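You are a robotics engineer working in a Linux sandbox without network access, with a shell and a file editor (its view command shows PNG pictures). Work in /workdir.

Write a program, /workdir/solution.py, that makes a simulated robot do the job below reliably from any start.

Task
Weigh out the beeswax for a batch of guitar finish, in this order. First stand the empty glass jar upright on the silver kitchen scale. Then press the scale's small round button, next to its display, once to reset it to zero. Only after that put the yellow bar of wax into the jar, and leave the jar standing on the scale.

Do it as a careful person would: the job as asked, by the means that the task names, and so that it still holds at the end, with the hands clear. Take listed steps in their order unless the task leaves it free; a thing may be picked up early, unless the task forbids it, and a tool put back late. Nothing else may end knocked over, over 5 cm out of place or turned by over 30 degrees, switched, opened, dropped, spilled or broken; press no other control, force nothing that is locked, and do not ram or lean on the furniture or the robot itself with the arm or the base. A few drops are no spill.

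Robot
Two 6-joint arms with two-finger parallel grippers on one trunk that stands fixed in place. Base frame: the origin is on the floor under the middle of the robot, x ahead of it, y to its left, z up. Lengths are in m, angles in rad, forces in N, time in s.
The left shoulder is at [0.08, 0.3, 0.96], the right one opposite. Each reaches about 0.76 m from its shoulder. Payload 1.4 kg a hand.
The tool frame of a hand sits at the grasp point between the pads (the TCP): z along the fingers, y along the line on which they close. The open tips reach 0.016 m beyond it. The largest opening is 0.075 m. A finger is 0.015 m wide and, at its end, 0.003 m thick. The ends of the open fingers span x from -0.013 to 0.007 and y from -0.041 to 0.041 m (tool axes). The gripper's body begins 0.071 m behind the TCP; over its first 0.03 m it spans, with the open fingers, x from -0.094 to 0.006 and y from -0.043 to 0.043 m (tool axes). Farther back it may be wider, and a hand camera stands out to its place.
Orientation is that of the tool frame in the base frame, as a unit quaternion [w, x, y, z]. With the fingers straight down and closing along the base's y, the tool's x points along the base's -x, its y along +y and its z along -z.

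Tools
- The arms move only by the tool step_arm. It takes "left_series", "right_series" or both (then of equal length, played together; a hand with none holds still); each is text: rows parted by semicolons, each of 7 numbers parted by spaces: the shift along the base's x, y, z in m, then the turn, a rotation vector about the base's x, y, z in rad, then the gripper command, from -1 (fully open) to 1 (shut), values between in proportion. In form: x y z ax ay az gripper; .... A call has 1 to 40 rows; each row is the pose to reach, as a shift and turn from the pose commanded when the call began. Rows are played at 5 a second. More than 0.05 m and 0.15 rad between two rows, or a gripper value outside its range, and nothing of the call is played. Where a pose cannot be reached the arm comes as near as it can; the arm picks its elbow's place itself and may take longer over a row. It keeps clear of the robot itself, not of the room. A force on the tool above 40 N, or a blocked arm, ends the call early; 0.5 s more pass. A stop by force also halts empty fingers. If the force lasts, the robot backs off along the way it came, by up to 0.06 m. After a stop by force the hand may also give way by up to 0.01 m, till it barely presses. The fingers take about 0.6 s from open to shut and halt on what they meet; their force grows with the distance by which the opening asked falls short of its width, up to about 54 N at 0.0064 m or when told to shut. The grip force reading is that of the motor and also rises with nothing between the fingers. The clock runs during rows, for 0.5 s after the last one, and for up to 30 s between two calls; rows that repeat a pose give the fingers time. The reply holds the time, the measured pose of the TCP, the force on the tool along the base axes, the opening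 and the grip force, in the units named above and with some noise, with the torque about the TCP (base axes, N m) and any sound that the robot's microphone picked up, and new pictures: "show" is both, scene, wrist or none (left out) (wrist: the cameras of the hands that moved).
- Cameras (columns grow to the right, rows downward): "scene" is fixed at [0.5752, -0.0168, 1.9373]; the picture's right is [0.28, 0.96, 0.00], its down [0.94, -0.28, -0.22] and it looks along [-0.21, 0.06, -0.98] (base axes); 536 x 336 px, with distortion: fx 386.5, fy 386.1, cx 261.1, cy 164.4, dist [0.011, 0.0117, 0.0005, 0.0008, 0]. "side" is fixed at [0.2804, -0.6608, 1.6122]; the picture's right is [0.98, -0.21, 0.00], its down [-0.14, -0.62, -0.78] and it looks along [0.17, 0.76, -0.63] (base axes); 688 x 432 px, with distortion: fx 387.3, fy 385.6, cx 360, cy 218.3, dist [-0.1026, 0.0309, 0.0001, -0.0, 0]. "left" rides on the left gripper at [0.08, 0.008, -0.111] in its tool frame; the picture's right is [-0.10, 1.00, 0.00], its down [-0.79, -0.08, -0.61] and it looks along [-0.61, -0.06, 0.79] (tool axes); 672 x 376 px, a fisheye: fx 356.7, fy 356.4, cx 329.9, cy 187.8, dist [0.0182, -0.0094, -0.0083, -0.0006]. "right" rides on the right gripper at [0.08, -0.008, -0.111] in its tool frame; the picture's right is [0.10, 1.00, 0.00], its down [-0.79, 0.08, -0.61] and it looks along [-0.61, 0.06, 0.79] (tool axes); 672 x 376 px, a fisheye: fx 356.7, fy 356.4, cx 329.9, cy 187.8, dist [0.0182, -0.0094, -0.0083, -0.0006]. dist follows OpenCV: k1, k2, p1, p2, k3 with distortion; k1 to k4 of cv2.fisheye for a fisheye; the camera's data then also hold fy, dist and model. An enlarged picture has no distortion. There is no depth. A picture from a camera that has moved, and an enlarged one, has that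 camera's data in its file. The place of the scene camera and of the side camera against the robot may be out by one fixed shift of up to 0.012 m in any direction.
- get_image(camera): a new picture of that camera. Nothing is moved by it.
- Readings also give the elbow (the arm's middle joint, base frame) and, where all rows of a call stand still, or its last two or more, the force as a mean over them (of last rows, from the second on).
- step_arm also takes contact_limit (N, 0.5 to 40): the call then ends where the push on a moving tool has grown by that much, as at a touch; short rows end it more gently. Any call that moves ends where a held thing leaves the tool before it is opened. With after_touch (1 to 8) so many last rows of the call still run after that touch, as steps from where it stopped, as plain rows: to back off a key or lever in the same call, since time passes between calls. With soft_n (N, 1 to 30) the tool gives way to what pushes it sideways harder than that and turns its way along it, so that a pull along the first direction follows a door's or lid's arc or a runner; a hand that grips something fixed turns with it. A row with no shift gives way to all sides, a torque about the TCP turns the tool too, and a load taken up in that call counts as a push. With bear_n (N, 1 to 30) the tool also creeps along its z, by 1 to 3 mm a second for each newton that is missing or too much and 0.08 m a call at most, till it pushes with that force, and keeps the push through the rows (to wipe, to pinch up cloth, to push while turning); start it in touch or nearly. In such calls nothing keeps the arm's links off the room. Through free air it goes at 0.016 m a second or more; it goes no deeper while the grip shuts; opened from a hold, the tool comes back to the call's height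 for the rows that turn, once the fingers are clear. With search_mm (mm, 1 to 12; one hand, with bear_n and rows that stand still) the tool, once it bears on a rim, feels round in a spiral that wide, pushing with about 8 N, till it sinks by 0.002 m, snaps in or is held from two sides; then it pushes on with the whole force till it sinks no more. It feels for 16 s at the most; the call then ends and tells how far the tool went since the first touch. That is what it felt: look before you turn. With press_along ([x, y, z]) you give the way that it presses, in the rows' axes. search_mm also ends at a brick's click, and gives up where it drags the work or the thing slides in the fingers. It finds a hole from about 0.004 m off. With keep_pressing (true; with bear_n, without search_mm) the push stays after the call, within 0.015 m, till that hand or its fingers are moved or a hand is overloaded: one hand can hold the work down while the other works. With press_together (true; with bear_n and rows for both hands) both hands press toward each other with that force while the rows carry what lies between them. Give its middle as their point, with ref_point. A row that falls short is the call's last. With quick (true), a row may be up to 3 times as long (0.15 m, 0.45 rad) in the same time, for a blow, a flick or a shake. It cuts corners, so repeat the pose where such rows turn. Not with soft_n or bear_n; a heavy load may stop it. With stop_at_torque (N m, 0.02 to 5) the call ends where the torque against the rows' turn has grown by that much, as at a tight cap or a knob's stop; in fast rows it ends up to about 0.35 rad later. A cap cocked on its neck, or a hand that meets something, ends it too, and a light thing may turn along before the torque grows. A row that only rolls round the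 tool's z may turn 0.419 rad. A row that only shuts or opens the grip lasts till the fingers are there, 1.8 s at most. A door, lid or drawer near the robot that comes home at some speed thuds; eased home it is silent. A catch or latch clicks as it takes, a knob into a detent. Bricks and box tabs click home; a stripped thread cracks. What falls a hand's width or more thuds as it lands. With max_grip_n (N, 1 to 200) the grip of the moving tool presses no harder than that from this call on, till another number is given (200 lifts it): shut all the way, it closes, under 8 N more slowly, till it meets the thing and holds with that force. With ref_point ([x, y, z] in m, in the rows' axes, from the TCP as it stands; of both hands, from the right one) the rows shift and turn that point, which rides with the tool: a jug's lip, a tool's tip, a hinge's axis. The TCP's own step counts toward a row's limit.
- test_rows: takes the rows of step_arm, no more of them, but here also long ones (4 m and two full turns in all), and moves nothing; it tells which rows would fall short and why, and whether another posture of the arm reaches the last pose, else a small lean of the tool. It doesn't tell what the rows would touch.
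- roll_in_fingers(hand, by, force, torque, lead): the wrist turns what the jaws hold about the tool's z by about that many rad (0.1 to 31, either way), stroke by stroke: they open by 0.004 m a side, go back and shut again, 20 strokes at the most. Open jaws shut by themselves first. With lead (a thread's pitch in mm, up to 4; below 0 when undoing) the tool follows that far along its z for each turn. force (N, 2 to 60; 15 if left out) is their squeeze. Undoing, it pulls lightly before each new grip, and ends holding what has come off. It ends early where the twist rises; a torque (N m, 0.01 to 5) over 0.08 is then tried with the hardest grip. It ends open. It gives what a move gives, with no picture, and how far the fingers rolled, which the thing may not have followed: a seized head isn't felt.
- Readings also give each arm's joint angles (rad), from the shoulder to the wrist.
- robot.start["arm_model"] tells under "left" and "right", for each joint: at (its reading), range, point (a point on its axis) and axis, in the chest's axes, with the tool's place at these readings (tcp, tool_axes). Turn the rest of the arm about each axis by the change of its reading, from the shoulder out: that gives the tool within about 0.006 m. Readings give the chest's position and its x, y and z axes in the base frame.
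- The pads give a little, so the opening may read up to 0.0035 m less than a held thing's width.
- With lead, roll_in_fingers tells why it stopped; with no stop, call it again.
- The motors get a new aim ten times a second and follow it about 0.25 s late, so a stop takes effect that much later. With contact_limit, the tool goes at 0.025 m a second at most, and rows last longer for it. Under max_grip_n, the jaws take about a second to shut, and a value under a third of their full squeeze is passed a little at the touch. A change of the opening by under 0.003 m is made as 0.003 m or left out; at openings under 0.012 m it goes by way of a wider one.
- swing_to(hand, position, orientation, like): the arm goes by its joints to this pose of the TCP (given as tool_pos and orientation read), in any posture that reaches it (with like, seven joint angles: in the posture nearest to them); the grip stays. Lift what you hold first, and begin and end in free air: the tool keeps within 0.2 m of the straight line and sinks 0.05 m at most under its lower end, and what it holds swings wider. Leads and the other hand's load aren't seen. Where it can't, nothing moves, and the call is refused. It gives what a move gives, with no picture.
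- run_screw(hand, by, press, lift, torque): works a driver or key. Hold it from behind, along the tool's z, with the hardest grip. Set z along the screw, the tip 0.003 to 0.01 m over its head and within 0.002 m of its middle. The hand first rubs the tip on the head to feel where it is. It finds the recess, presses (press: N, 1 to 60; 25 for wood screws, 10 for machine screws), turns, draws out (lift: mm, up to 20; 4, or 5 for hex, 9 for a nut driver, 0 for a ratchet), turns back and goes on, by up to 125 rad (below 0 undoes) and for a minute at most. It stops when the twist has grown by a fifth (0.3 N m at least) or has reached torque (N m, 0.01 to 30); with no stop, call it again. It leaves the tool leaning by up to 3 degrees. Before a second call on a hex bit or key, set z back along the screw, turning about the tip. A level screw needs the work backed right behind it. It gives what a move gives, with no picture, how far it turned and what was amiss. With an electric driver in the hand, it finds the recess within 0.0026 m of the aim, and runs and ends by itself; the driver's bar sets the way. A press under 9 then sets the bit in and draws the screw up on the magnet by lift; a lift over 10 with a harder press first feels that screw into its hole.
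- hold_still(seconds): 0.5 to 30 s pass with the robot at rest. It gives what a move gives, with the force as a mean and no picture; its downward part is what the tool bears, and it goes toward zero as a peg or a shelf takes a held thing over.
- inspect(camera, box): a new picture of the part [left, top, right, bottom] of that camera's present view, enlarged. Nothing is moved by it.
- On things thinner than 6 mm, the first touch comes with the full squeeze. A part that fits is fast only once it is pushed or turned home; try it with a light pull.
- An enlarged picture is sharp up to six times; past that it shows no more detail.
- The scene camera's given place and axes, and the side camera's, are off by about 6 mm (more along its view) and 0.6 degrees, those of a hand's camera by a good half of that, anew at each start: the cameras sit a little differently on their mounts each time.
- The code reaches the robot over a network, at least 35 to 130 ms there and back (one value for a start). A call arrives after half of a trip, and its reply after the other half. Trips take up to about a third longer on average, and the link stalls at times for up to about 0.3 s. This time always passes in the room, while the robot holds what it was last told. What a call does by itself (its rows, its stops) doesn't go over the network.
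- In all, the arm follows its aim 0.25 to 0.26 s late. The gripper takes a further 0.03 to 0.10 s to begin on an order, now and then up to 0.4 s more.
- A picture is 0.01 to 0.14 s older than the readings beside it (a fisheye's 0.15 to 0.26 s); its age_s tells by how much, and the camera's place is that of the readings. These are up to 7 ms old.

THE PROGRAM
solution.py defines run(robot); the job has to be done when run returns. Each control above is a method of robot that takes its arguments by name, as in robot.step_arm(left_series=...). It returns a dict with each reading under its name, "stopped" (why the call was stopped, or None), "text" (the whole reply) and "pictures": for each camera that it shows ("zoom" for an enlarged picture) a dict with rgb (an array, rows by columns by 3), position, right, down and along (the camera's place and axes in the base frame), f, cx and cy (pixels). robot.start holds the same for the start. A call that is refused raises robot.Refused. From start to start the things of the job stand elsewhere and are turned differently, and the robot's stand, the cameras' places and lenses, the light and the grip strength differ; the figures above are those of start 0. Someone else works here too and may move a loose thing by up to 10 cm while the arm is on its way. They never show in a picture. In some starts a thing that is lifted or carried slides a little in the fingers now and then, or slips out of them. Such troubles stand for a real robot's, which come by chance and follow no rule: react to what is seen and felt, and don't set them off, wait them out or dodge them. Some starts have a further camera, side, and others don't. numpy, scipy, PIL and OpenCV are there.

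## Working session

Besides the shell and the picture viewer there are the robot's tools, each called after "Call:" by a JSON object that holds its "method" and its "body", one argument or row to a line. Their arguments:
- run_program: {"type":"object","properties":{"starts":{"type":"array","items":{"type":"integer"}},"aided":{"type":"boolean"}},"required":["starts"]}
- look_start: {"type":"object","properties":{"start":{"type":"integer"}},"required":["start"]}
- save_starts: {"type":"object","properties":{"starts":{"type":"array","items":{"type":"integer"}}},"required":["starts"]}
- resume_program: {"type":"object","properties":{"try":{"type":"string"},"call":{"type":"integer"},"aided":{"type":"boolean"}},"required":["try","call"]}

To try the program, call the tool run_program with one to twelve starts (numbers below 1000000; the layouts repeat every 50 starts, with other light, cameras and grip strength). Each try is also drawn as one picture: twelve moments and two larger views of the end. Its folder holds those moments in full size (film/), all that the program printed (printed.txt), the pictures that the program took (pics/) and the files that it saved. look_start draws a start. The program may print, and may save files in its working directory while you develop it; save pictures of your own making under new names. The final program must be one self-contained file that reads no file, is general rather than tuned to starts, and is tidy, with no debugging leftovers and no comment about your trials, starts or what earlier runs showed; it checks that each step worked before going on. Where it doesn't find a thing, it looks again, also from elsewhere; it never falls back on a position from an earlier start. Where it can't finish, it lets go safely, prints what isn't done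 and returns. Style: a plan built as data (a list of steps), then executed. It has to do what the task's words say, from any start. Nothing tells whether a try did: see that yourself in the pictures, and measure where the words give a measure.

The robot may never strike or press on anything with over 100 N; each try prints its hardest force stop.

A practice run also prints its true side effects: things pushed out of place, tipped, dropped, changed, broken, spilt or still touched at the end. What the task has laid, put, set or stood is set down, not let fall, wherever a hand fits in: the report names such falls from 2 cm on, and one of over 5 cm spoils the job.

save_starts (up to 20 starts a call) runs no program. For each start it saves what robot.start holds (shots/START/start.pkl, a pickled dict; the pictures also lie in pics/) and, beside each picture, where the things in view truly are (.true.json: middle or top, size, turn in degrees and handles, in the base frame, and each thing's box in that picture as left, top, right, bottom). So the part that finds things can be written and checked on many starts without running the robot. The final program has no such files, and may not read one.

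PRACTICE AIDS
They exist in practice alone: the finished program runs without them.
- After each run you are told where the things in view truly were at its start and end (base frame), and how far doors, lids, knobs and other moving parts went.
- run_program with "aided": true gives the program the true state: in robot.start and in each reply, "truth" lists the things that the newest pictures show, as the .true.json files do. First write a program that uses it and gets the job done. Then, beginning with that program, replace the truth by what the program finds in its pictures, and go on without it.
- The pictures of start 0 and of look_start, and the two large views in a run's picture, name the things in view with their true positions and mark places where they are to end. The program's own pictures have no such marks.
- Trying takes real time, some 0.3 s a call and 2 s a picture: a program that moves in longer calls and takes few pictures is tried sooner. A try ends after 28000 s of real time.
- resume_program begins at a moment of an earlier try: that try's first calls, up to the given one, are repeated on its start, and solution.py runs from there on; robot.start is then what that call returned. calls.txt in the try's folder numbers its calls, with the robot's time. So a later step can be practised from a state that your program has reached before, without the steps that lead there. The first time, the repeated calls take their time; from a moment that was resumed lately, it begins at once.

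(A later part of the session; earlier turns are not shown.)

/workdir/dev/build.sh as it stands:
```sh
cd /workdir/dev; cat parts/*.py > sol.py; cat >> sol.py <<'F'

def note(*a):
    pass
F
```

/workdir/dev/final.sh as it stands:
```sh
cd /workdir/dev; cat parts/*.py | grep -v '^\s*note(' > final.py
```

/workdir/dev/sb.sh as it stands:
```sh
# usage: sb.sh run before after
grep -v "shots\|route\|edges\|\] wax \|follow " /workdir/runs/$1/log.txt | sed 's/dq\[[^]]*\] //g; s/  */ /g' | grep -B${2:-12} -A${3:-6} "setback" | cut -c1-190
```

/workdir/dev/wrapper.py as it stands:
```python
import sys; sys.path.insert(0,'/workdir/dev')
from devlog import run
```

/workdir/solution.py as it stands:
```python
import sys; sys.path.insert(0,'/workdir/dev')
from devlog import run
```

```bash
cd /workdir/dev; sh sb.sh 024_start154 34 12; cat r10.py | head -20
```

```text
[183] settle [-2. -2.8 -0.2 -0. -0.1 -0.1]
[184] call t=129.4 r n1 [ 265.1 -277.8 1183.2] F[1.2 2.5 4.6] w0.0 g41.9 swing 
[188] spot scale 0.015 ok at [593.5 -87.5 918. ] moved [0.8 0.5 0. 0. 0. 0. ] up 0.0 | err [-2.5 -2.5 9. ] tilt 0 foot [0.9, 0.918]
[192] spot jar 0.015 ok at [580.4 -90.9 973. ] moved [-0.2 0.3 0. 0. 0. 0. ] up 0.0 | err [-2.6 -2.9 0. ] tilt 0 foot [0.918, 1.028]
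[195] spot wax 0.015 ok at [ 440.7 -296.2 912.5] moved [-0.1 -0.3 0. -0. -0. 0.2] up 0.0 | err [-3.3 -2.2 0.5] tilt 0 foot [0.9, 0.925]
[199] inside []
[203] display (Counter({'0': 3}),)
[203] step stand the wax on end
[203] carry right cost 2.8 w 0.045
[204] call t=144.5 r n22 [ 437.4 -277.4 1016.8] F[ 0.1 -0.1 2.4] w72.5 g0.1 
[204] settle [ 2. 1.3 -2.6 -0.8 0.5 0.7]
[208] spot wax 0.015 ok at [ 440.5 -296.4 912.5] moved [-0.2 -0.2 -0. 0. 0. 0. ] up 0.0 | err [-3.5 -2.4 0.5] tilt 0 foot [0.9, 0.925]
[209] call t=146.7 r n2 [ 439. -277.7 964.5] F[-0.3 -0.3 1.4] w72.5 g0.2 
[209] settle [ 0.4 0.5 -0.5 -0.9 0.5 0.5]
[213] spot wax 0.015 ok at [ 440.7 -295.3 912.5] moved [ 0.1 1.1 -0. 0. 0. -0.6] up 0.0 | err [-15.3 -57.3 0.5] tilt 0 foot [0.9, 0.925]
[214] call t=149.9 r n4 [ 439.2 -277.1 945.6] F[-2.4 -3.7 0.9] w72.5 g0.1 
[214] settle [ 0.2 2.3 -1.9 -0.3 0.3 -0. ]
[215] call t=150.6 r n1 [ 438.7 -276.7 942.5] F[-3.1 -3.3 -0.2] w72.5 g0.1 
[215] settle [ 0.7 1.9 1.1 -0.1 -0.2 -0. ]
[216] call t=151.4 r n1 [ 438.3 -274.8 941.9] F[-3.1 -3. -0.6] w72.5 g0.1 
[216] settle [ 1.1 0.1 1.6 -0.2 -0.3 -0.1]
[217] call t=152.8 r n4 [ 443.9 -274.3 938.3] F[-1.5 -0.6 5.9] w72.5 g0.0 
[217] settle [ -4.7 -0.4 -14.6 0.7 2.1 0.3]
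[218] call t=153.7 r n2 [ 444.8 -275.1 937.4] F[-0.2 1.1 8. ] w72.5 g0.0 
[218] settle [ -5.6 0.1 -13.6 0.8 2.9 0.6]
[219] call t=154.5 r n1 [ 444.8 -274.6 936.6] F[-1.2 0. 8. ] w72.5 g0.1 
[219] settle [ -5.6 -0.1 -12.8 0.7 2.8 0.5]
[220] call t=155.2 r n1 [ 444.8 -275.5 936.9] F[-1.4 1.3 6.3] w72.5 g0.1 
[220] settle [ -5.5 -0.4 -13.1 0.7 2.7 0.3]
[221] call t=156.0 r n1 [ 444.6 -275.3 936.9] F[2.1 2.3 6.8] w72.5 g0.1 
[221] settle [ -5.3 -0.9 -12.9 0.2 3. 0.1]
[222] call t=156.7 r n1 [ 444.6 -275.4 937. ] F[2.5 2. 5.9] w72.5 g0.0 
[222] settle [ -5.3 -0.9 -13. 0.2 2.9 0.1]
[223] call t=157.5 r n1 [ 444.6 -275.4 936.9] F[2.4 2. 5.2] w72.5 g0.2 
[223] setback something is in the fingers' way
[224] call t=164.0 r n30 [ 444. -276.7 1083.1] F[-3. -2.9 -4.1] w72.5 g0.1 
[225] call t=169.0 r n22 [ 264.5 -277.6 1182. ] F[1.2 1.4 5.1] w72.5 g0.1 
[225] settle [-0.6 -0.7 0.5 0.7 0.1 -0.1]
[226] call t=169.8 r n1 [ 263.3 -278.4 1182. ] F[-0.3 2.7 -1.5] w72.5 g0.0 swing 
[230] spot scale 0.015 ok at [593.7 -87.7 918. ] moved [ 0.2 -0.3 0. 0. 0. 0. ] up 0.0 | err [-2.3 -2.7 9. ] tilt 0 foot [0.9, 0.918]
[234] spot jar 0.015 ok at [580.4 -90.9 973. ] moved [0. 0. 0. 0. 0. 0.] up 0.0 | err [-2.6 -2.9 0. ] tilt 0 foot [0.918, 1.028]
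[237] spot wax 0.015 ok at [ 462.1 -215.7 912.5] moved [21.5 79.6 0. -0. -0. 1.5] up 0.0 | err [-2.9 -1.7 0.5] tilt 0 foot [0.9, 0.925]
[241] inside []
[245] display (Counter({'0': 3}),)
[245] step stand the wax on end
[245] carry right cost 2.7 w 0.045
[246] call t=183.8 r n22 [ 456.3 -197. 1013.1] F[-4.6 -3.9 -2.4] w72.5 g0.1 
import sys,pickle,numpy as np
f=open('/workdir/runs/'+sys.argv[1]+'/log.pkl','rb'); a0,a1=map(int,sys.argv[3:5]); name=dict(scale='kitchen scale',jar='brush jar',wax='beeswax bar')[sys.argv[2]]
while True:
    try: k,n,a,t=pickle.load(f)
    except EOFError: break
    if n>a1: break
    if k=='call' and n>=a0:
        h=list(a[1])[0]; v=t[name]; print(n,h[0],a[0][h+'_tool_pos'],a[0][h+'_grip_width'],'|',v['centre'],v['yaw'],v['tilt'],v['foot_top_z'],'| scale',t['kitchen scale']['centre'][:2],a[0].get('heard',''))
```

```bash
cd /workdir; sh dev/build.sh; sh dev/final.sh; cp dev/final.py solution.py; grep -n "note(\|truth\|open(\|pickle\|print(" solution.py; awk 'length>120{print FILENAME": "FNR}' solution.py; python -c "import solution; print(len(solution.PLAN))"; python -m pyflakes solution.py 2>&1 | head; wc solution.py; sed -n 203,425p solution.py
```

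```text
1327:            print(f"Setback ({name}): {why}")
1337:            print("Not done:", "; ".join(step.name for step in left))
1342:    print("Done: the jar stands on the zeroed scale, with the wax in it.")
6
python3.13: No module named pyflakes
 1342  7494 62461 solution.py
# ------------------------------------------------------------------------------ pictures

Shot = namedtuple("Shot", "camera picture joints")


def given_pose(picture):
    axes = np.column_stack([picture[k] for k in ("right", "down", "along")])
    return pose(rot(rotvec(axes)), picture["position"])


def blurred(image, sigma):
    return cv2.GaussianBlur(image, (0, 0), sigma)


def sample(image, pixels):
    pixels = np.clip(pixels, -9999, 9999).astype(np.float32)
    return cv2.remap(image, pixels[..., 0], pixels[..., 1], cv2.INTER_LINEAR)


class View:
    """An enlarged (and so undistorted) picture with the pose of its camera."""

    def __init__(self, picture, T):
        self.rgb, self.T, self.eye = np.asarray(picture["rgb"], np.float32), T, place_of(T)
        self.focal, self.centre = picture["f"], np.array([picture["cx"], picture["cy"]])
        self._blur = self._slopes = None

    def project(self, points):
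        d = (points - self.eye) @ axes_of(self.T)
        return d[..., :2] / np.maximum(d[..., 2:], 1e-3) * self.focal + self.centre

    def rays(self, pixels):
        xy = (np.reshape(pixels, (-1, 2)) - self.centre) / self.focal
        return unit(np.column_stack([xy, np.ones(len(xy))])) @ axes_of(self.T).T

    def density(self, point):
        """Pixels per metre at a point."""
        return self.focal / norm(point - self.eye)

    def unfold(self, image, corner, across, down, size):
        """A flat patch of the room seen square on; `across` and `down` are one pixel's steps."""
        square = grid([0, size[0]], [0, size[1]])
        d = (corner + square @ [across, down] - self.eye) @ axes_of(self.T)
        seen = d[:, :2] / d[:, 2:] * self.focal + self.centre
        mapping = cv2.getPerspectiveTransform(np.float32(square), np.float32(seen))
        return cv2.warpPerspective(image, mapping, size, flags=cv2.INTER_LINEAR | cv2.WARP_INVERSE_MAP)

    def edge_strength(self, points, tangents, blur, faint):
        """From 0 to 1 for each point: how clearly an edge runs through it along its tangent."""
        blur = round(max(blur, 0.8), 1)
        if blur != self._blur:
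            self._blur = blur
            self._slopes = np.gradient(blurred(np.log(self.rgb + 30), blur) * np.float32(blur), axis=(1, 0))
        at = self.project(points)
        way = unit(self.project(points + 1e-4 * tangents) - at).astype(np.float32)
        du, dv = (sample(slope, at) for slope in self._slopes)
        across = norm(du * way[..., 1:] - dv * way[..., :1], axis=-1)
        along = norm(du * way[..., :1] + dv * way[..., 1:], axis=-1)
        return np.maximum(across - 2 * along, 0) / (across + faint)


def land(eyes, rays, height):
    """Where rays reach a height."""
    return eyes + rays * (height - eyes[..., 2:]) / rays[..., 2:]


def climb(score, start, steps, rounds=4):
    """Climb to the nearest peak of a score that rates many candidates at once."""
    best, moves = np.asarray(start, float), grid(*[[0, -s, s] for s in steps])
    for _ in range(rounds):
        for _ in range(8):
            scores = score(best + moves)
            best = best + moves[scores.argmax()]
            if scores.argmax() == 0:
                break
        moves = moves / 2
    return best, scores.max()


def peaks(score, candidates, count, apart):
    """The best candidates whose places lie some way apart."""
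    parts = np.array_split(candidates, len(candidates) // 1000 + 1)
    scores, found = np.concatenate([score(part) for part in parts]), []
    while len(found) < count and scores.max() > -np.inf:
        found.append(candidates[scores.argmax()])
        scores[norm(candidates[:, :2] - found[-1][:2], axis=1) < apart] = -np.inf
    return found


# ------------------------------------------------------------------------------ self-calibration

SAG = np.array([0.0, 0.025, 0.005, 0.032, 0.1, 0.0])  # each joint's give per metre of lever
BACKLASH = np.array([0.0021, 0, 0, 0, 0, 0.0006])

# Likely sizes of a camera's errors: its shift and turn, then its arm's, then the joints' offsets.
FIXED_ERRORS = np.array([0.005, 0.005, 0.01] + [0.006] * 3)
ARM_ERRORS = np.array([0.004] * 6 + [0.012, 0.005, 0.003, 0.003, 0.02, 0.005] + [0.008] * 3 + [0.04] * 3)

CHART_CORNER, CHART_STEP, CHART_SIZE = np.array([0.25, -0.55, BENCH]), 0.001, (750, 1150)
PATCH, BLANK = 24, -128


class Calibration:
    """Converts between what the robot reads and where its hands and cameras truly are."""

    def __init__(self, mounts, errors=()):
        self.mounts, self.errors = mounts, defaultdict(lambda: 0 * ARM_ERRORS, errors)

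    def _base(self, hand):
        return nudged(shift(shoulder(hand)), self.errors[hand][6:12]) @ shift(-shoulder(hand))

    def _bend(self, hand, q):
        return self.errors[hand][12:] + SAG * levers(hand, q)

    def true_pose(self, hand, joints):
        return self._base(hand) @ frames(hand, joints + self._bend(hand, joints))[-1]

    def joints(self, hand, T):
        """The readings for a true pose, and how far inside the arm's range they are."""
        q, stretch = solve(hand, inv(self._base(hand)) @ T)
        both = np.array([q - self._bend(hand, q), q])
        room = np.minimum(both - JOINT_LOW, JOINT_HIGH - both).min((0, -1))
        return both[0], np.minimum(room, 10 * stretch)

    def camera_pose(self, camera, picture, joints):
        seat = nudged(np.eye(4), self.errors[camera][:6])
        if camera in SIDE:
            return self.true_pose(camera, joints) @ self.mounts[camera] @ seat
        return given_pose(picture) @ seat

    def view(self, shot):
        return View(shot.picture, self.camera_pose(*shot))


def chart(view):
    """The bench's fine grain as seen from straight above; BLANK where the view doesn't show it well."""
    def unfold(image):
        return view.unfold(np.float32(image), CHART_CORNER, CHART_STEP * X, CHART_STEP * Y, CHART_SIZE)

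    grey = view.rgb.mean(2)
    column, row, height = (int(v) for v in (view.eye - CHART_CORNER) / CHART_STEP)
    steep = cv2.circle(np.zeros(CHART_SIZE[::-1], np.uint8), (column, row), int(3.2 * height), 1, -1)
    shown = steep * unfold(blurred(grey, 3) > 60) > 0.99
    light = np.log(unfold(grey) + 30)
    grain = blurred(light, 0.8) - blurred(light, 3)
    grain *= 30 / np.sqrt(blurred(grain ** 2, 4) + 0.005 ** 2)
    return np.where(shown, np.clip(grain.round(), -127, 127), BLANK).astype(np.int8)


def window(image, row, column, half):
    return image[row - half:row + half, column - half:column + half]


def locate_patch(patch, area):
    """The offset (columns, rows) of a patch from the middle of an area, or None if it's unclear."""
    fit = cv2.matchTemplate(area, patch, cv2.TM_CCORR)
    _, top, _, (u, v) = cv2.minMaxLoc(fit)
    if min(u, v) == 0 or max(u, v) == len(fit) - 1 or top <= 0.15 * np.sum(patch ** 2):
        return None
    before, after = fit[[v, v - 1], [u - 1, u]], fit[[v, v + 1], [u + 1, u]]
    cv2.circle(fit, (u, v), 6, 0, -1)
    if fit.max() > 0.7 * top:
        return None
    return [u, v] + (after - before) / (4 * top - 2 * (after + before) + 1e-6) - len(fit) // 2


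def match_grain(model, shots, reach):
    """Spots of the bench that two shots share: the shots' numbers and the spot in each camera's frame."""
    charts = [chart(model.view(shot)) for shot in shots]
    into_camera = [inv(model.camera_pose(*shot)) for shot in shots]
    edge, numbers, spots = PATCH + reach, [], []
    for column, row in grid(*[np.arange(edge, size - edge, 32) for size in CHART_SIZE]):
        seeing = [k for k, grain in enumerate(charts) if window(grain, row, column, PATCH).min() > BLANK]
        spot = CHART_CORNER + CHART_STEP * np.array([column, row, 0])
        for first, other in itertools.product(seeing[:1], seeing[1:]):
            patch, area = window(charts[first], row, column, PATCH), window(charts[other], row, column, edge)
            offset = locate_patch(np.float32(patch), np.float32(area * (area > BLANK)))
            if offset is not None:
                numbers.append([first, other])
                spots.append([apply(into_camera[first], spot),
                              apply(into_camera[other], spot + CHART_STEP * np.append(offset, 0))])
    return np.reshape(numbers, (-1, 2)).astype(int), np.reshape(spots, (-1, 2, 3))


def calibrate(shots, mounts):
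    """Fit the errors of arms and cameras so that all shots agree about the grain of the bench.

    Returns the calibration, and the spots that are thereby known to be part of the bench top.
    """
    cameras = np.array([shot.camera for shot in shots])
    likely = {shot.camera: ARM_ERRORS if shot.camera in SIDE else FIXED_ERRORS for shot in shots}
    owners = np.repeat(list(likely), [len(sizes) for sizes in likely.values()])

    def model(x):
        return Calibration(mounts, {camera: x[owners == camera] * likely[camera] for camera in likely})

    def landings(x):
        guess, T = model(x), np.empty((len(shots), 4, 4))
        for camera in likely:
            own = [shot for shot in shots if shot.camera == camera]
            T[cameras == camera] = guess.camera_pose(camera, own[0].picture, np.array([s.joints for s in own]))
        return land(place_of(T)[numbers], np.einsum("nkij,nkj->nki", axes_of(T)[numbers], spots), BENCH)[..., :2]

    def residuals(x, tolerance):
        return np.append(soften(np.diff(landings(x), axis=1), tolerance), x)

    x, lost = np.zeros(len(owners)), list(SIDE)
    for wrist in [(0, 0, 0), *grid([1.5, -1.5], [1, -1], [0])]:
        for hand in lost:
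            x[owners == hand] = np.append(np.zeros(len(ARM_ERRORS) - 3), wrist)
        for reach, tolerances in ((64, (0.02, 0.005, 0.0015)), (32, (0.005, 0.001)), (10, (0.0005,))):
            numbers, spots = match_grain(model(x), shots, reach)
            for tolerance in tolerances:
                x = least_squares(residuals, x, args=(tolerance,), ftol=1e-4, max_nfev=15).x
        met = landings(x)
        agreed = norm(met[:, 0] - met[:, 1], axis=1) < 0.001
        sound = np.bincount(numbers[agreed].ravel(), minlength=len(shots)) >= 8
        lost = [hand for hand in SIDE if sound[cameras == hand].mean() < 0.6]
        if not lost:
            confirmed, counts = np.unique(met[agreed, 0], axis=0, return_counts=True)
            return model(x), confirmed[counts >= 2]
    raise Setback("the cameras don't agree about the bench")
```

```bash
cd /workdir; sed -n 425,645p solution.py
```

```text
# ------------------------------------------------------------------------------ finding things
#
# Each finder takes views, a guessed pose and how far from it to search. It returns the pose that
# fits best, and whether the views clearly show the thing there.

NEAR, AROUND, WIDE = 0.015, 0.12, 0.22  # how far from a guess a look reaches
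WAX_IN_JAR = turn(Y, np.pi / 2, (JAR_FLOOR + WAX_HALF[0]) * UP)


def ring(radius, count):
    """Points and tangents of a level circle."""
    out = level(np.arange(count) * 2 * np.pi / count)
    return radius * out, np.cross(UP, out)


def rectangle(half, corner, count):
    """Points and tangents of a level rectangle's sides, without its corners."""
    out, along = (np.repeat(v, count, 0) for v in ring(1, 4))
    half = np.append(half, 0)
    return out * half + along * (half - corner) * np.tile(np.linspace(-1, 1, count), 4)[:, None], along


def scale_edges(view, candidates, blur, count):
    """How clearly the plate, the display and the button show, for each (x, y, heading)."""
    parts = [rectangle(SCALE_HALF, SCALE_CORNER, 2 * count), rectangle(DISPLAY_HALF, 0.003, count),
             ring(BUTTON_RADIUS, 2 * count)]
    places = [-0.001 * UP, DISPLAY_AT, BUTTON_AT - 0.0015 * UP]
    T = turn(UP, candidates[:, 2], candidates * (X + Y) + PLATE * UP)
    points = apply(T, np.vstack([part[0] + place for part, place in zip(parts, places)]))
    tangents = np.vstack([part[1] for part in parts]) @ axes_of(T).swapaxes(1, 2)
    facing = np.sum(np.cross(tangents, UP) * (view.eye - points), -1) > 0
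    points[:, :8 * count, 2] -= PLATE_THICKNESS * facing[:, :8 * count]
    return view.edge_strength(points, tangents, blur, 0.05).mean(1)


def jar_edges(view, T, blur, count):
    """How clearly the rim, the foot and the sides of the jar show, for each pose."""
    out, along = ring(1, 4 * count)
    circles = [JAR_RADIUS * out + JAR_HEIGHT * UP, JAR_BORE * out + JAR_HEIGHT * UP,
               (JAR_RADIUS - 0.001) * out, (JAR_BORE - 0.0005) * out + JAR_FLOOR * UP]
    eye = apply(inv(T), view.eye)
    spread = np.arccos(JAR_RADIUS / np.maximum(norm(eye[:, :2], axis=1), JAR_RADIUS))
    rungs = np.outer(np.linspace(0.1, 0.9, 2 * count), JAR_HEIGHT * UP)
    sides = [JAR_RADIUS * level(heading_of(eye) + s * spread)[:, None] + rungs for s in (-1, 1)]
    points = np.concatenate([apply(T, part) for part in circles + sides], 1)
    tangents = np.vstack([along] * 4 + [UP] * 4 * count) @ axes_of(T).swapaxes(1, 2)
    return view.edge_strength(points, tangents, blur, 0.015).mean(1)


def fit_edges(views, edges, candidates, steps, near, coarse):
    """Refine the best few candidates from a coarse blur (in m) to a fine one.

    Also gives how clearly the best one shows in its two best views.
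    """
    def by_view(c, blur, count):
        return [edges(view, c, blur * view.density(near), count) for view in views]

    def score(blur, count):
        return lambda c: np.mean(by_view(c, blur, count), 0)

    starts = peaks(score(coarse, 3), candidates, 8, 4 * coarse)
    best = max((climb(score(0.0015, 6), start, steps, 2) for start in starts), key=lambda fit: fit[1])[0]
    best = climb(score(0.0005, 12), best, np.divide(steps, 3), 3)[0]
    return best, np.sort(by_view(best[None], 0.0005, 12), axis=0)[-2:].mean()


def unmoved(xy, guess):
    """A fit right where the thing was expected needs less proof, as a hand may hide much of it."""
    return norm(xy - guess[:2, 3]) < 0.007


def find_scale(views, guess, reach, floor):
    def fit(candidates):
        return fit_edges(views, scale_edges, candidates, [0.003, 0.003, 0.03], place_of(guess), 0.005)

    changes = grid(span(reach, 0.012), span(reach, 0.012), span(np.pi if reach > NEAR else 0.3, 0.15))
    fits = [fit([*guess[:2, 3], heading_of(guess[:, 0])] + changes)]
    if reach > NEAR:
        fits.append(fit(fits[0][0] + [np.pi * UP]))  # the plate's outline is the same back to front
    (x, y, heading), clarity = max(fits, key=lambda result: result[1])
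    return turn(UP, heading, (x, y, PLATE)), clarity > (0.25 if unmoved([x, y], guess) else 0.38)


def find_jar(views, guess, reach, floor):
    def standing(xy):
        return shift(np.column_stack([xy, floor(xy)]))

    candidates = guess[:2, 3] + grid(span(reach, 0.004), span(reach, 0.004))
    best, clarity = fit_edges(views, lambda view, xy, *detail: jar_edges(view, standing(xy), *detail),
                              candidates, [0.002, 0.002], place_of(guess), 0.002)
    return standing(best[None])[0], clarity > (0.16 if unmoved(best, guess) else 0.3)


def yellow(view):
    red, green, blue = np.moveaxis(blurred(view.rgb, 1), 2, 0) + 8
    return (green ** 2 > 1.2 * red * blue) & (green > 1.4 * blue) & (red > 0.9 * green) & (red > 40)


def wax_outlines(views, near, reach):
    """For each view that shows a yellow patch near a point: the rays along the patch's outline."""
    outlines = []
    for view in views:
        patches = cv2.findContours(np.uint8(yellow(view)), cv2.RETR_EXTERNAL, cv2.CHAIN_APPROX_NONE)[0]
        density = view.density(near)
        patches = [p for p in patches if cv2.contourArea(p) > (0.015 * density) ** 2
                   and norm(p[:, 0] - view.project(near), axis=1).min() < (1.5 * reach + 0.03) * density]
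        if patches:
            outline = max(patches, key=cv2.contourArea)
            outlines.append((view.eye, view.rays(outline[np.linspace(0, len(outline) - 1, 80).astype(int)])))
    return outlines


def fit_wax(outlines, guess, play, axes=np.eye(3)):
    """The bar's pose whose sides the outline rays graze; rays that hit it may be a finger's outline.

    `play` tells how freely it may shift along and turn about the axes. Also gives the misfit, and
    the share of grazing rays in the best view.
    """
    def moved(x):
        return nudged(guess, np.append(axes @ x[:3], axes @ x[3:]))

    def gaps(x):
        T = moved(x)
        points = [eye + rays[:, None] * (rays @ (place_of(T) - eye) + span(0.044, 0.002)[:, None]).T[..., None]
                  for eye, rays in outlines]
        return box_distance(apply(inv(T), np.array(points)), WAX_HALF, WAX_ROUNDING).min(-1)

    def residuals(x, tolerance):
        gap = gaps(x).reshape(-1, 1)
        return np.concatenate([soften(gap, tolerance), 3 * soften(np.maximum(gap, 0), 0.006), x / play])

    x, scales = np.zeros(6), [0.003] * 3 + [0.1] * 3
    for tolerance in (0.004, 0.0008):
        fit = least_squares(residuals, x, args=(tolerance,), x_scale=scales, ftol=1e-3, max_nfev=20)
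        x = fit.x
    grazing = np.abs(gaps(x)) < [[0.001 + 0.0015 * norm(eye - place_of(guess))] for eye, _ in outlines]
    return moved(x), fit.cost, grazing.mean(1).max()


def lying(axis, heading, xy, floor):
    """Poses of the bar at rest with one of its axes upright."""
    axes = np.roll(np.eye(3), axis + 1, 1)
    return turn(UP, heading, np.column_stack([xy, floor(xy) + WAX_HALF[axis]])) @ pose(axes, (0, 0, 0))


def find_wax(views, guess, reach, floor):
    outlines = wax_outlines(views, place_of(guess), reach)
    if not outlines:
        return guess, False
    eye, rays = max(outlines, key=lambda o: norm(o[1].std(0)) * norm(o[0] - place_of(guess)))
    xy = land(eye, rays.mean(0)[None], BENCH + 0.02)[:, :2]
    starts = np.vstack([lying(axis, np.arange(3) * np.pi / 3, xy, floor) for axis in range(3)])
    for play, needed in (([1, 1, 1e-5, 1e-4, 1e-4, 9], 0.7), ([1, 1, 0.005, 0.3, 0.3, 9], 0.85)):
        T, _, share = min((fit_wax(outlines, start, play) for start in starts), key=lambda fit: fit[1])
        if share > needed:
            twins = [T] + [T @ turn(axis, np.pi) for axis in np.eye(3)]
            return max(twins, key=lambda T: np.sum(axes_of(T) * axes_of(guess))), True
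    return T, False


def follow_jar(views, guess, tool):
    """The pose of the jar in a hand, where it may have slid down or swung about the pinch."""
    def score(blur, count):
        def rate(moves):
            T = nudged(guess, np.pad(moves, ((0, 0), (0, 1))))
            return np.mean([jar_edges(view, T, blur * view.density(place_of(tool)), count) for view in views], 0)
        return rate

    slide, swing = grid(span(0.016, 0.002), span(0.6, 0.04)).T
    moves = difference(guess, tool @ turn(Y, swing) @ inv(tool) @ guess @ shift(np.outer(slide, UP)))[:, :5]
    fits = []
    for best in (np.zeros(5), moves[score(0.0015, 6)(moves).argmax()]):
        for blur, steps in ((0.0015, [0.002] * 3 + [0.02] * 2), (0.0005, [0.001] * 3 + [0.01] * 2)):
            best, clarity = climb(score(blur, 12), best, steps, 2)
        fits.append((best, clarity - 2 * norm(best[:3])))
    best, clarity = max(fits, key=lambda fit: fit[1])
    return nudged(guess, np.append(best, 0)), clarity > 0.15


def follow_wax(views, guess, tool):
    """The pose of the bar in a hand, where it can only slide and swing between the jaws."""
    outlines = wax_outlines(views, place_of(guess), 0)
    if not outlines:
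        return guess, False
    T, _, share = fit_wax(outlines, guess, [0.001, 0.0005, 0.001, 0.004, 0.025, 0.004], axes_of(tool))
    return T, share > 0.4


def wax_shows_in(views, jar):
    """Whether a yellow patch lies in the lower part of the jar as seen from two sides."""
    inside = place_of(jar @ WAX_IN_JAR)
    misses = [norm(np.cross(inside - eye, unit(rays.mean(0)))) for eye, rays in wax_outlines(views, inside, 0)]
    return np.sum(np.less(misses, 0.018)) >= 2


def read_display(view, scale):
    """The number on the display with "#" for each sign that isn't a zero, or None if it's illegible."""
    step = 0.0004
    grey = view.unfold(view.rgb.mean(2), apply(scale, DISPLAY_AT + [0.018, 0.036, 0]),
                       -step * scale[:3, 1], -step * scale[:3, 0], (180, 90))
    grey = blurred(grey, 0.7)
    ink, paper = np.percentile(grey[25:65, 40:140], [4, 70])
    dark = np.uint8(grey < (ink + paper) / 2)
    contours, nesting = cv2.findContours(dark, cv2.RETR_CCOMP, cv2.CHAIN_APPROX_SIMPLE)
    if paper - ink < 25 or not contours:
        return None
    left, _, width, height = np.transpose([cv2.boundingRect(contour) for contour in contours]) * step
    around = nesting[0, :, 3]
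    signs = np.flatnonzero((around < 0) & (np.abs(width - 0.01) < 0.003) & (np.abs(height - 0.015) < 0.003))
    signs = signs[left[signs].argsort()]
    if len(signs) < 2 or abs(left[signs[0]] + (left + width)[signs[-1]] - 180 * step) > 0.007:
        return None
    return "".join("0" if (height[around == k] > 0.009).any() else "#" for k in signs[:-1])


# ------------------------------------------------------------------------------ the robot

BRISK, CALM, GENTLE = (0.035, 0.1), (0.02, 0.07), (0.006, 0.04)  # shift and turn per row
LEAD_LOW, LEAD_HIGH = np.array([-0.012] * 3 + [-0.07] * 3), np.array([0.012, 0.012, 0.04] + [0.07] * 3)
```

Call:
{"method": "run_program", "body": {
  "starts": [30,31,32,33,34,35,36,37,38,39],
  "aided": false
}}

```text
start 30: the program ran to its end; ended at 266 s after 352 calls; force stops 0; side effects: none; picture: runs/025_start30/film.png
truly, at the start (base frame, m): brush jar middle [0.464, 0.187, 0.955], turned -132.0 degrees; kitchen scale middle [0.612, -0.069, 0.909], turned -89.0 degrees; kitchen scale tare button middle [0.527, -0.126, 0.919], slid to -0.0 (shut 0.0, open 0.002); beeswax bar middle [0.536, -0.318, 0.912], turned 160.0 degrees; try square middle [0.762, 0.433, 0.908], turned -88.0 degrees; eraser middle [0.75, 0.3, 0.906], turned -70.0 degrees; pencil middle [0.73, 0.157, 0.904], turned -82.0 degrees
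truly, at the end (base frame, m): brush jar middle [0.598, -0.076, 0.973], turned -139.0 degrees; kitchen scale middle [0.612, -0.069, 0.909], turned -89.0 degrees; kitchen scale tare button middle [0.527, -0.126, 0.919], slid to -0.0 (shut 0.0, open 0.002); beeswax bar middle [0.595, -0.08, 0.957], turned -129.0 degrees
truly, parts that move: kitchen scale tare button slides from 0 (shut) to 2 (open) mm: -0 at the start, -0 to 2 on the way, -0 at the end
Done: the jar stands on the zeroed scale, with the wax in it.

start 31: the program ran to its end; ended at 272 s after 329 calls; force stops 0; side effects: none; picture: runs/025_start31/film.png
truly, at the start (base frame, m): brush jar middle [0.54, 0.187, 0.955], turned 19.0 degrees; kitchen scale middle [0.521, -0.071, 0.909], turned -110.0 degrees; kitchen scale tare button middle [0.421, -0.093, 0.919], slid to -0.0 (shut 0.0, open 0.002); beeswax bar middle [0.472, -0.299, 0.912], turned 73.0 degrees; try square middle [0.762, 0.433, 0.908], turned -88.0 degrees; pencil middle [0.73, 0.157, 0.904], turned -82.0 degrees; eraser middle [0.75, 0.3, 0.906], turned -70.0 degrees
truly, at the end (base frame, m): brush jar middle [0.523, -0.069, 0.973], turned 16.0 degrees; kitchen scale middle [0.521, -0.071, 0.909], turned -110.0 degrees; kitchen scale tare button middle [0.421, -0.093, 0.919], slid to -0.0 (shut 0.0, open 0.002); beeswax bar middle [0.526, -0.068, 0.957], turned -158.0 degrees
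truly, parts that move: kitchen scale tare button slides from 0 (shut) to 2 (open) mm: -0 at the start, -0 to 2 on the way, -0 at the end
Done: the jar stands on the zeroed scale, with the wax in it.

start 32: the program ran to its end; ended at 282 s after 376 calls; force stops 0; side effects: none; picture: runs/025_start32/film.png
truly, at the start (base frame, m): brush jar middle [0.538, 0.24, 0.955], turned -56.0 degrees; kitchen scale middle [0.608, 0.062, 0.909], turned -87.0 degrees; kitchen scale tare button middle [0.525, 0.003, 0.919], slid to -0.0 (shut 0.0, open 0.002); beeswax bar middle [0.638, -0.177, 0.912], turned -52.0 degrees; pencil middle [0.73, 0.257, 0.904], turned -82.0 degrees
truly, at the end (base frame, m): brush jar middle [0.579, 0.049, 0.973], turned -66.0 degrees; kitchen scale middle [0.608, 0.062, 0.909], turned -87.0 degrees; kitchen scale tare button middle [0.525, 0.003, 0.919], slid to -0.0 (shut 0.0, open 0.002); beeswax bar middle [0.576, 0.046, 0.957], turned 45.0 degrees
truly, parts that move: kitchen scale tare button slides from 0 (shut) to 2 (open) mm: -0 at the start, -0 to 1.8 on the way, -0 at the end
Done: the jar stands on the zeroed scale, with the wax in it.

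start 33: the program ran to its end; ended at 270 s after 349 calls; force stops 0; side effects: none; picture: runs/025_start33/film.png
truly, at the start (base frame, m): brush jar middle [0.435, 0.151, 0.955], turned 11.0 degrees; kitchen scale middle [0.526, -0.078, 0.909], turned -78.0 degrees; kitchen scale tare button middle [0.454, -0.15, 0.919], slid to -0.0 (shut 0.0, open 0.002); beeswax bar middle [0.424, -0.308, 0.912], turned -80.0 degrees; try square middle [0.712, 0.433, 0.908], turned -88.0 degrees; eraser middle [0.7, 0.3, 0.906], turned -70.0 degrees; pencil middle [0.68, 0.157, 0.904], turned -82.0 degrees
truly, at the end (base frame, m): brush jar middle [0.527, -0.077, 0.973], turned 8.0 degrees; kitchen scale middle [0.526, -0.078, 0.909], turned -78.0 degrees; kitchen scale tare button middle [0.454, -0.15, 0.919], slid to -0.0 (shut 0.0, open 0.002); beeswax bar middle [0.527, -0.076, 0.957], turned 30.0 degrees
truly, parts that move: kitchen scale tare button slides from 0 (shut) to 2 (open) mm: -0 at the start, -0 to 2 on the way, -0 at the end
Done: the jar stands on the zeroed scale, with the wax in it.

start 34: the program ran to its end; ended at 279 s after 361 calls; force stops 0; side effects: none; picture: runs/025_start34/film.png
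truly, at the start (base frame, m): brush jar middle [0.519, 0.273, 0.955], turned 82.0 degrees; kitchen scale middle [0.509, -0.055, 0.909], turned -77.0 degrees; kitchen scale tare button middle [0.437, -0.128, 0.919], slid to -0.0 (shut 0.0, open 0.002); beeswax bar middle [0.391, -0.215, 0.912], turned -24.0 degrees; try square middle [0.712, 0.433, 0.908], turned -88.0 degrees; eraser middle [0.7, 0.3, 0.906], turned -70.0 degrees; pencil middle [0.68, 0.157, 0.904], turned -82.0 degrees
truly, at the end (base frame, m): brush jar middle [0.509, -0.056, 0.973], turned 39.0 degrees; kitchen scale middle [0.509, -0.055, 0.909], turned -77.0 degrees; kitchen scale tare button middle [0.437, -0.128, 0.919], slid to -0.0 (shut 0.0, open 0.002); beeswax bar middle [0.516, -0.057, 0.957], turned 177.0 degrees
truly, parts that move: kitchen scale tare button slides from 0 (shut) to 2 (open) mm: -0 at the start, -0 to 2 on the way, -0 at the end
Done: the jar stands on the zeroed scale, with the wax in it.

start 35: the program ran to its end; ended at 235 s after 455 calls; force stops 0; side effects: none; picture: runs/025_start35/film.png
truly, at the start (base frame, m): brush jar middle [0.612, 0.163, 0.955], turned -150.0 degrees; kitchen scale middle [0.71, -0.076, 0.909], turned -106.0 degrees; kitchen scale tare button middle [0.612, -0.105, 0.919], slid to -0.0 (shut 0.0, open 0.002); beeswax bar middle [0.726, -0.243, 0.912], turned 118.0 degrees; try square middle [0.862, 0.433, 0.908], turned -88.0 degrees
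truly, at the end (base frame, m): brush jar middle [0.681, -0.089, 0.973], turned 161.0 degrees; kitchen scale middle [0.71, -0.076, 0.909], turned -106.0 degrees; kitchen scale tare button middle [0.612, -0.105, 0.919], slid to -0.0 (shut 0.0, open 0.002); beeswax bar middle [0.726, -0.243, 0.912], turned 118.0 degrees
truly, parts that move: kitchen scale tare button slides from 0 (shut) to 2 (open) mm: -0 at the start, -0 to 2 on the way, -0 at the end
Setback (stand the wax on end): no hand can reach the wax where it is
Setback (stand the wax on end): no hand can reach the wax where it is
Setback (stand the wax on end): no hand can reach the wax where it is
Setback (stand the wax on end): no hand can reach the wax where it is
Setback (stand the wax on end): no hand can reach the wax where it is
Setback (stand the wax on end): no hand can reach the wax where it is
Setback (stand the wax on end): no hand can reach the wax where it is
Setback (stand the wax on end): no hand can reach the wax where it is
Setback (stand the wax on end): no hand can reach the wax where it is
Not done: stand the wax on end; lower the wax into the jar

start 36: the program ran to its end; ended at 287 s after 379 calls; force stops 0; side effects: none; picture: runs/025_start36/film.png
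truly, at the start (base frame, m): brush jar middle [0.592, 0.126, 0.955], turned -74.0 degrees; kitchen scale middle [0.597, -0.073, 0.909], turned -86.0 degrees; kitchen scale tare button middle [0.515, -0.134, 0.919], slid to -0.0 (shut 0.0, open 0.002); beeswax bar middle [0.598, -0.263, 0.912], turned 78.0 degrees; try square middle [0.762, 0.433, 0.908], turned -88.0 degrees; eraser middle [0.75, 0.3, 0.906], turned -70.0 degrees; pencil middle [0.73, 0.157, 0.904], turned -82.0 degrees
truly, at the end (base frame, m): brush jar middle [0.59, -0.072, 0.973], turned -106.0 degrees; kitchen scale middle [0.597, -0.073, 0.909], turned -86.0 degrees; kitchen scale tare button middle [0.515, -0.134, 0.919], slid to -0.0 (shut 0.0, open 0.002); beeswax bar middle [0.592, -0.071, 0.957], turned -137.0 degrees
truly, parts that move: kitchen scale tare button slides from 0 (shut) to 2 (open) mm: -0 at the start, -0 to 2 on the way, -0 at the end
Setback (stand the jar on the scale): stopped in row 2 (left hand): the held thing left the tool; the commanded pose is now the measured one
Done: the jar stands on the zeroed scale, with the wax in it.

start 37: the program ran to its end; ended at 292 s after 372 calls; force stops 0; side effects: none; picture: runs/025_start37/film.png
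truly, at the start (base frame, m): brush jar middle [0.54, 0.36, 0.955], turned -148.0 degrees; kitchen scale middle [0.579, -0.016, 0.909], turned -61.0 degrees; kitchen scale tare button middle [0.53, -0.106, 0.919], slid to -0.0 (shut 0.0, open 0.002); beeswax bar middle [0.542, -0.247, 0.912], turned 107.0 degrees; try square middle [0.762, 0.533, 0.908], turned -88.0 degrees
truly, at the end (base frame, m): brush jar middle [0.568, -0.022, 0.973], turned 173.0 degrees; kitchen scale middle [0.579, -0.016, 0.909], turned -61.0 degrees; kitchen scale tare button middle [0.53, -0.106, 0.919], slid to -0.0 (shut 0.0, open 0.002); beeswax bar middle [0.568, -0.022, 0.957], turned -166.0 degrees
truly, parts that move: kitchen scale tare button slides from 0 (shut) to 2 (open) mm: -0 at the start, -0 to 2 on the way, -0 at the end
Setback (stand the jar on the scale): the jar has been moved
Done: the jar stands on the zeroed scale, with the wax in it.

start 38: the program ran to its end; ended at 281 s after 338 calls; force stops 0; side effects: none; picture: runs/025_start38/film.png
truly, at the start (base frame, m): brush jar middle [0.417, 0.254, 0.955], turned -76.0 degrees; kitchen scale middle [0.55, -0.01, 0.909], turned -78.0 degrees; kitchen scale tare button middle [0.478, -0.082, 0.919], slid to -0.0 (shut 0.0, open 0.002); beeswax bar middle [0.584, -0.231, 0.912], turned -89.0 degrees; try square middle [0.712, 0.483, 0.908], turned -88.0 degrees; eraser middle [0.7, 0.35, 0.906], turned -70.0 degrees; pencil middle [0.68, 0.207, 0.904], turned -82.0 degrees
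truly, at the end (base frame, m): brush jar middle [0.546, -0.016, 0.973], turned -110.0 degrees; kitchen scale middle [0.55, -0.01, 0.909], turned -78.0 degrees; kitchen scale tare button middle [0.478, -0.082, 0.919], slid to -0.0 (shut 0.0, open 0.002); beeswax bar middle [0.544, -0.015, 0.957], turned 172.0 degrees
truly, parts that move: kitchen scale tare button slides from 0 (shut) to 2 (open) mm: -0 at the start, -0 to 2 on the way, -0 at the end
Done: the jar stands on the zeroed scale, with the wax in it.

start 39: the program ran to its end; ended at 244 s after 337 calls; force stops 0; side effects: none; picture: runs/025_start39/film.png
truly, at the start (base frame, m): brush jar middle [0.527, 0.146, 0.955], turned -33.0 degrees; kitchen scale middle [0.62, -0.05, 0.909], turned -90.0 degrees; kitchen scale tare button middle [0.534, -0.105, 0.919], slid to -0.0 (shut 0.0, open 0.002); beeswax bar middle [0.643, -0.222, 0.912], turned -11.0 degrees; try square middle [0.762, 0.433, 0.908], turned -88.0 degrees; eraser middle [0.75, 0.3, 0.906], turned -70.0 degrees; pencil middle [0.73, 0.157, 0.904], turned -82.0 degrees
truly, at the end (base frame, m): brush jar middle [0.599, -0.056, 0.973], turned -49.0 degrees; kitchen scale middle [0.62, -0.05, 0.909], turned -90.0 degrees; kitchen scale tare button middle [0.534, -0.105, 0.919], slid to -0.0 (shut 0.0, open 0.002); beeswax bar middle [0.597, -0.058, 0.957], turned 40.0 degrees
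truly, parts that move: kitchen scale tare button slides from 0 (shut) to 2 (open) mm: -0 at the start, -0 to 2 on the way, -0 at the end
Done: the jar stands on the zeroed scale, with the wax in it.
```

View /workdir/runs/025_start35/film.png

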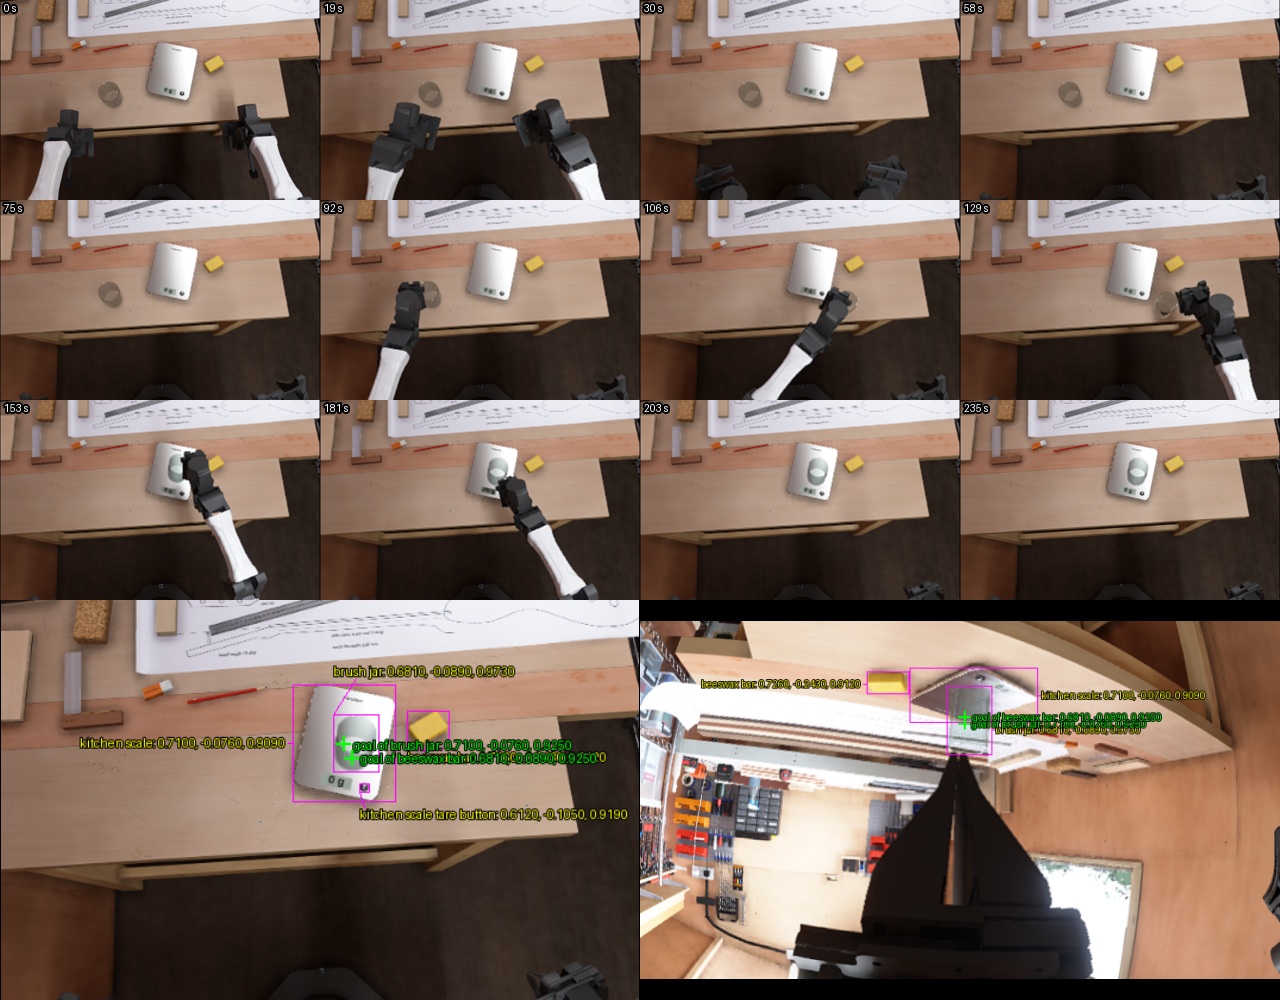

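```bash
cd /workdir; cp solution.py dev/final_v1.py; ls dev; cat dev/rl.py
```

```text
__pycache__
ba.py
ba13.pkl
ba21.pkl
ba4.pkl
ba6.pkl
base.py
build.sh
c10.py
c10_1.pkl
c10_11.pkl
c10_14.pkl
c10_15.pkl
c10_22.pkl
c10_25.pkl
c10_28.pkl
c10_5.pkl
c7_1.pkl
c7_11.pkl
c7_14.pkl
c7_15.pkl
c7_22.pkl
c7_25.pkl
c7_28.pkl
c7_5.pkl
c8.py
c8_1.pkl
c8_11.pkl
c8_14.pkl
c8_15.pkl
c8_22.pkl
c8_25.pkl
c8_28.pkl
c8_5.pkl
c9.py
cal0.pkl
cal10.pkl
cal15.pkl
cal2.pkl
cal2.py
cal3.pkl
cal3.py
cal4.py
cal5.py
cal6.py
cal7.pkl
cal7.py
cal8.pkl
cal9.pkl
d1.py
d2.py
design.py
design2.py
devlog.py
e1.py
e2.py
e3.py
e4.py
e5.py
e6.py
e7.py
e8.py
e9.py
ed.py
em.py
em2.py
exp1.py
exp2.py
exp_press.py
f8.py
final.py
final.sh
final_v1.py
fing.py
free.pkl
glob.pkl
glob1.py
glob2.py
glob3.py
lay.py
m1.py
m2.py
o0.txt
old
old_calib.py
ov.py
p1.py
p2.py
p3.py
p4.py
parts
parts_015
r1.py
r10.py
r11.py
r12.py
r13.py
r2.py
r3.py
r4.py
r5.py
r6.py
r7.py
r8.py
r9.py
rl.py
sb.sh
sol.py
st1.py
st2.py
st3.py
t7.py
tcal.py
v1.py
v2.py
v3.py
v4.py
v5.py
wrapper.py
from t7 import *
import glob
def readlog(path):
    if not path.startswith('/'): path='/workdir/runs/'+path
    f=open(path+'/log.pkl','rb'); L=[]
    while True:
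        try: L.append(pickle.load(f))
        except EOFError: break
    m=None
    for k,n,a,t in L:
        if k=='model': m=Calibration(a[1],a[0]); m.spots=a[2]
    return L,m
def events(L,m,kinds):
    shots=[]
    for k,n,a,t in L:
        if k=='shots': shots=[Shot(*s) for s in a[0]]
        if k in kinds: yield k,n,a,t,shots,[m.view(s) for s in shots]
```

```bash
cd /workdir/dev; cat st3.py | head -70; cat lay.py | head -30; cp wrapper.py ../solution.py
```

```text
import pickle,sys,glob,numpy as np,re,collections
def load(p):
    f=open(p,'rb')
    while True:
        try: yield pickle.load(f)
        except Exception: return
for r in sorted(sum([glob.glob(f'/workdir/runs/{k}_start*') for k in sys.argv[1:]],[])):
    out=[]
    for kind,n,a,tr in load(r+'/log.pkl'):
        if kind=='call':
            for k,v in a[0].items():
                if 'reach' in k: out.append((n,v[:150]))
    if out: print(r[14:],len(out),out[:2])
import json,glob,pickle,numpy as np
def layout(n):
    t={}
    for f in glob.glob(f'/workdir/shots/{n}/pics/*.true.json'):
        for x in json.load(open(f))['things']: t[x['name']]=x
    return t
if __name__=='__main__':
  for n in range(30):
    t=layout(n); s=np.array(t['kitchen scale']['centre'][:2]); j=np.array(t['brush jar']['centre'][:2]); w=np.array(t['beeswax bar']['centre'][:2])
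    L=np.array([.06,.3]);R=np.array([.06,-.3]); N=np.linalg.norm
    rel=(t['beeswax bar']['yaw']-np.degrees(np.arctan2(*(w-R)[::-1]))+90)%180-90
    print(n,'jar L %.2f R %.2f | scale'%(N(j-L),N(j-R)),s,'%4.0f L %.2f R %.2f | wax'%(t['kitchen scale']['yaw']+90,N(s-L),N(s-R)),w,'R %.2f rel %4.0f'%(N(w-R),rel),'| pencil',t['pencil']['centre'][:2] if 'pencil' in t else None)
```

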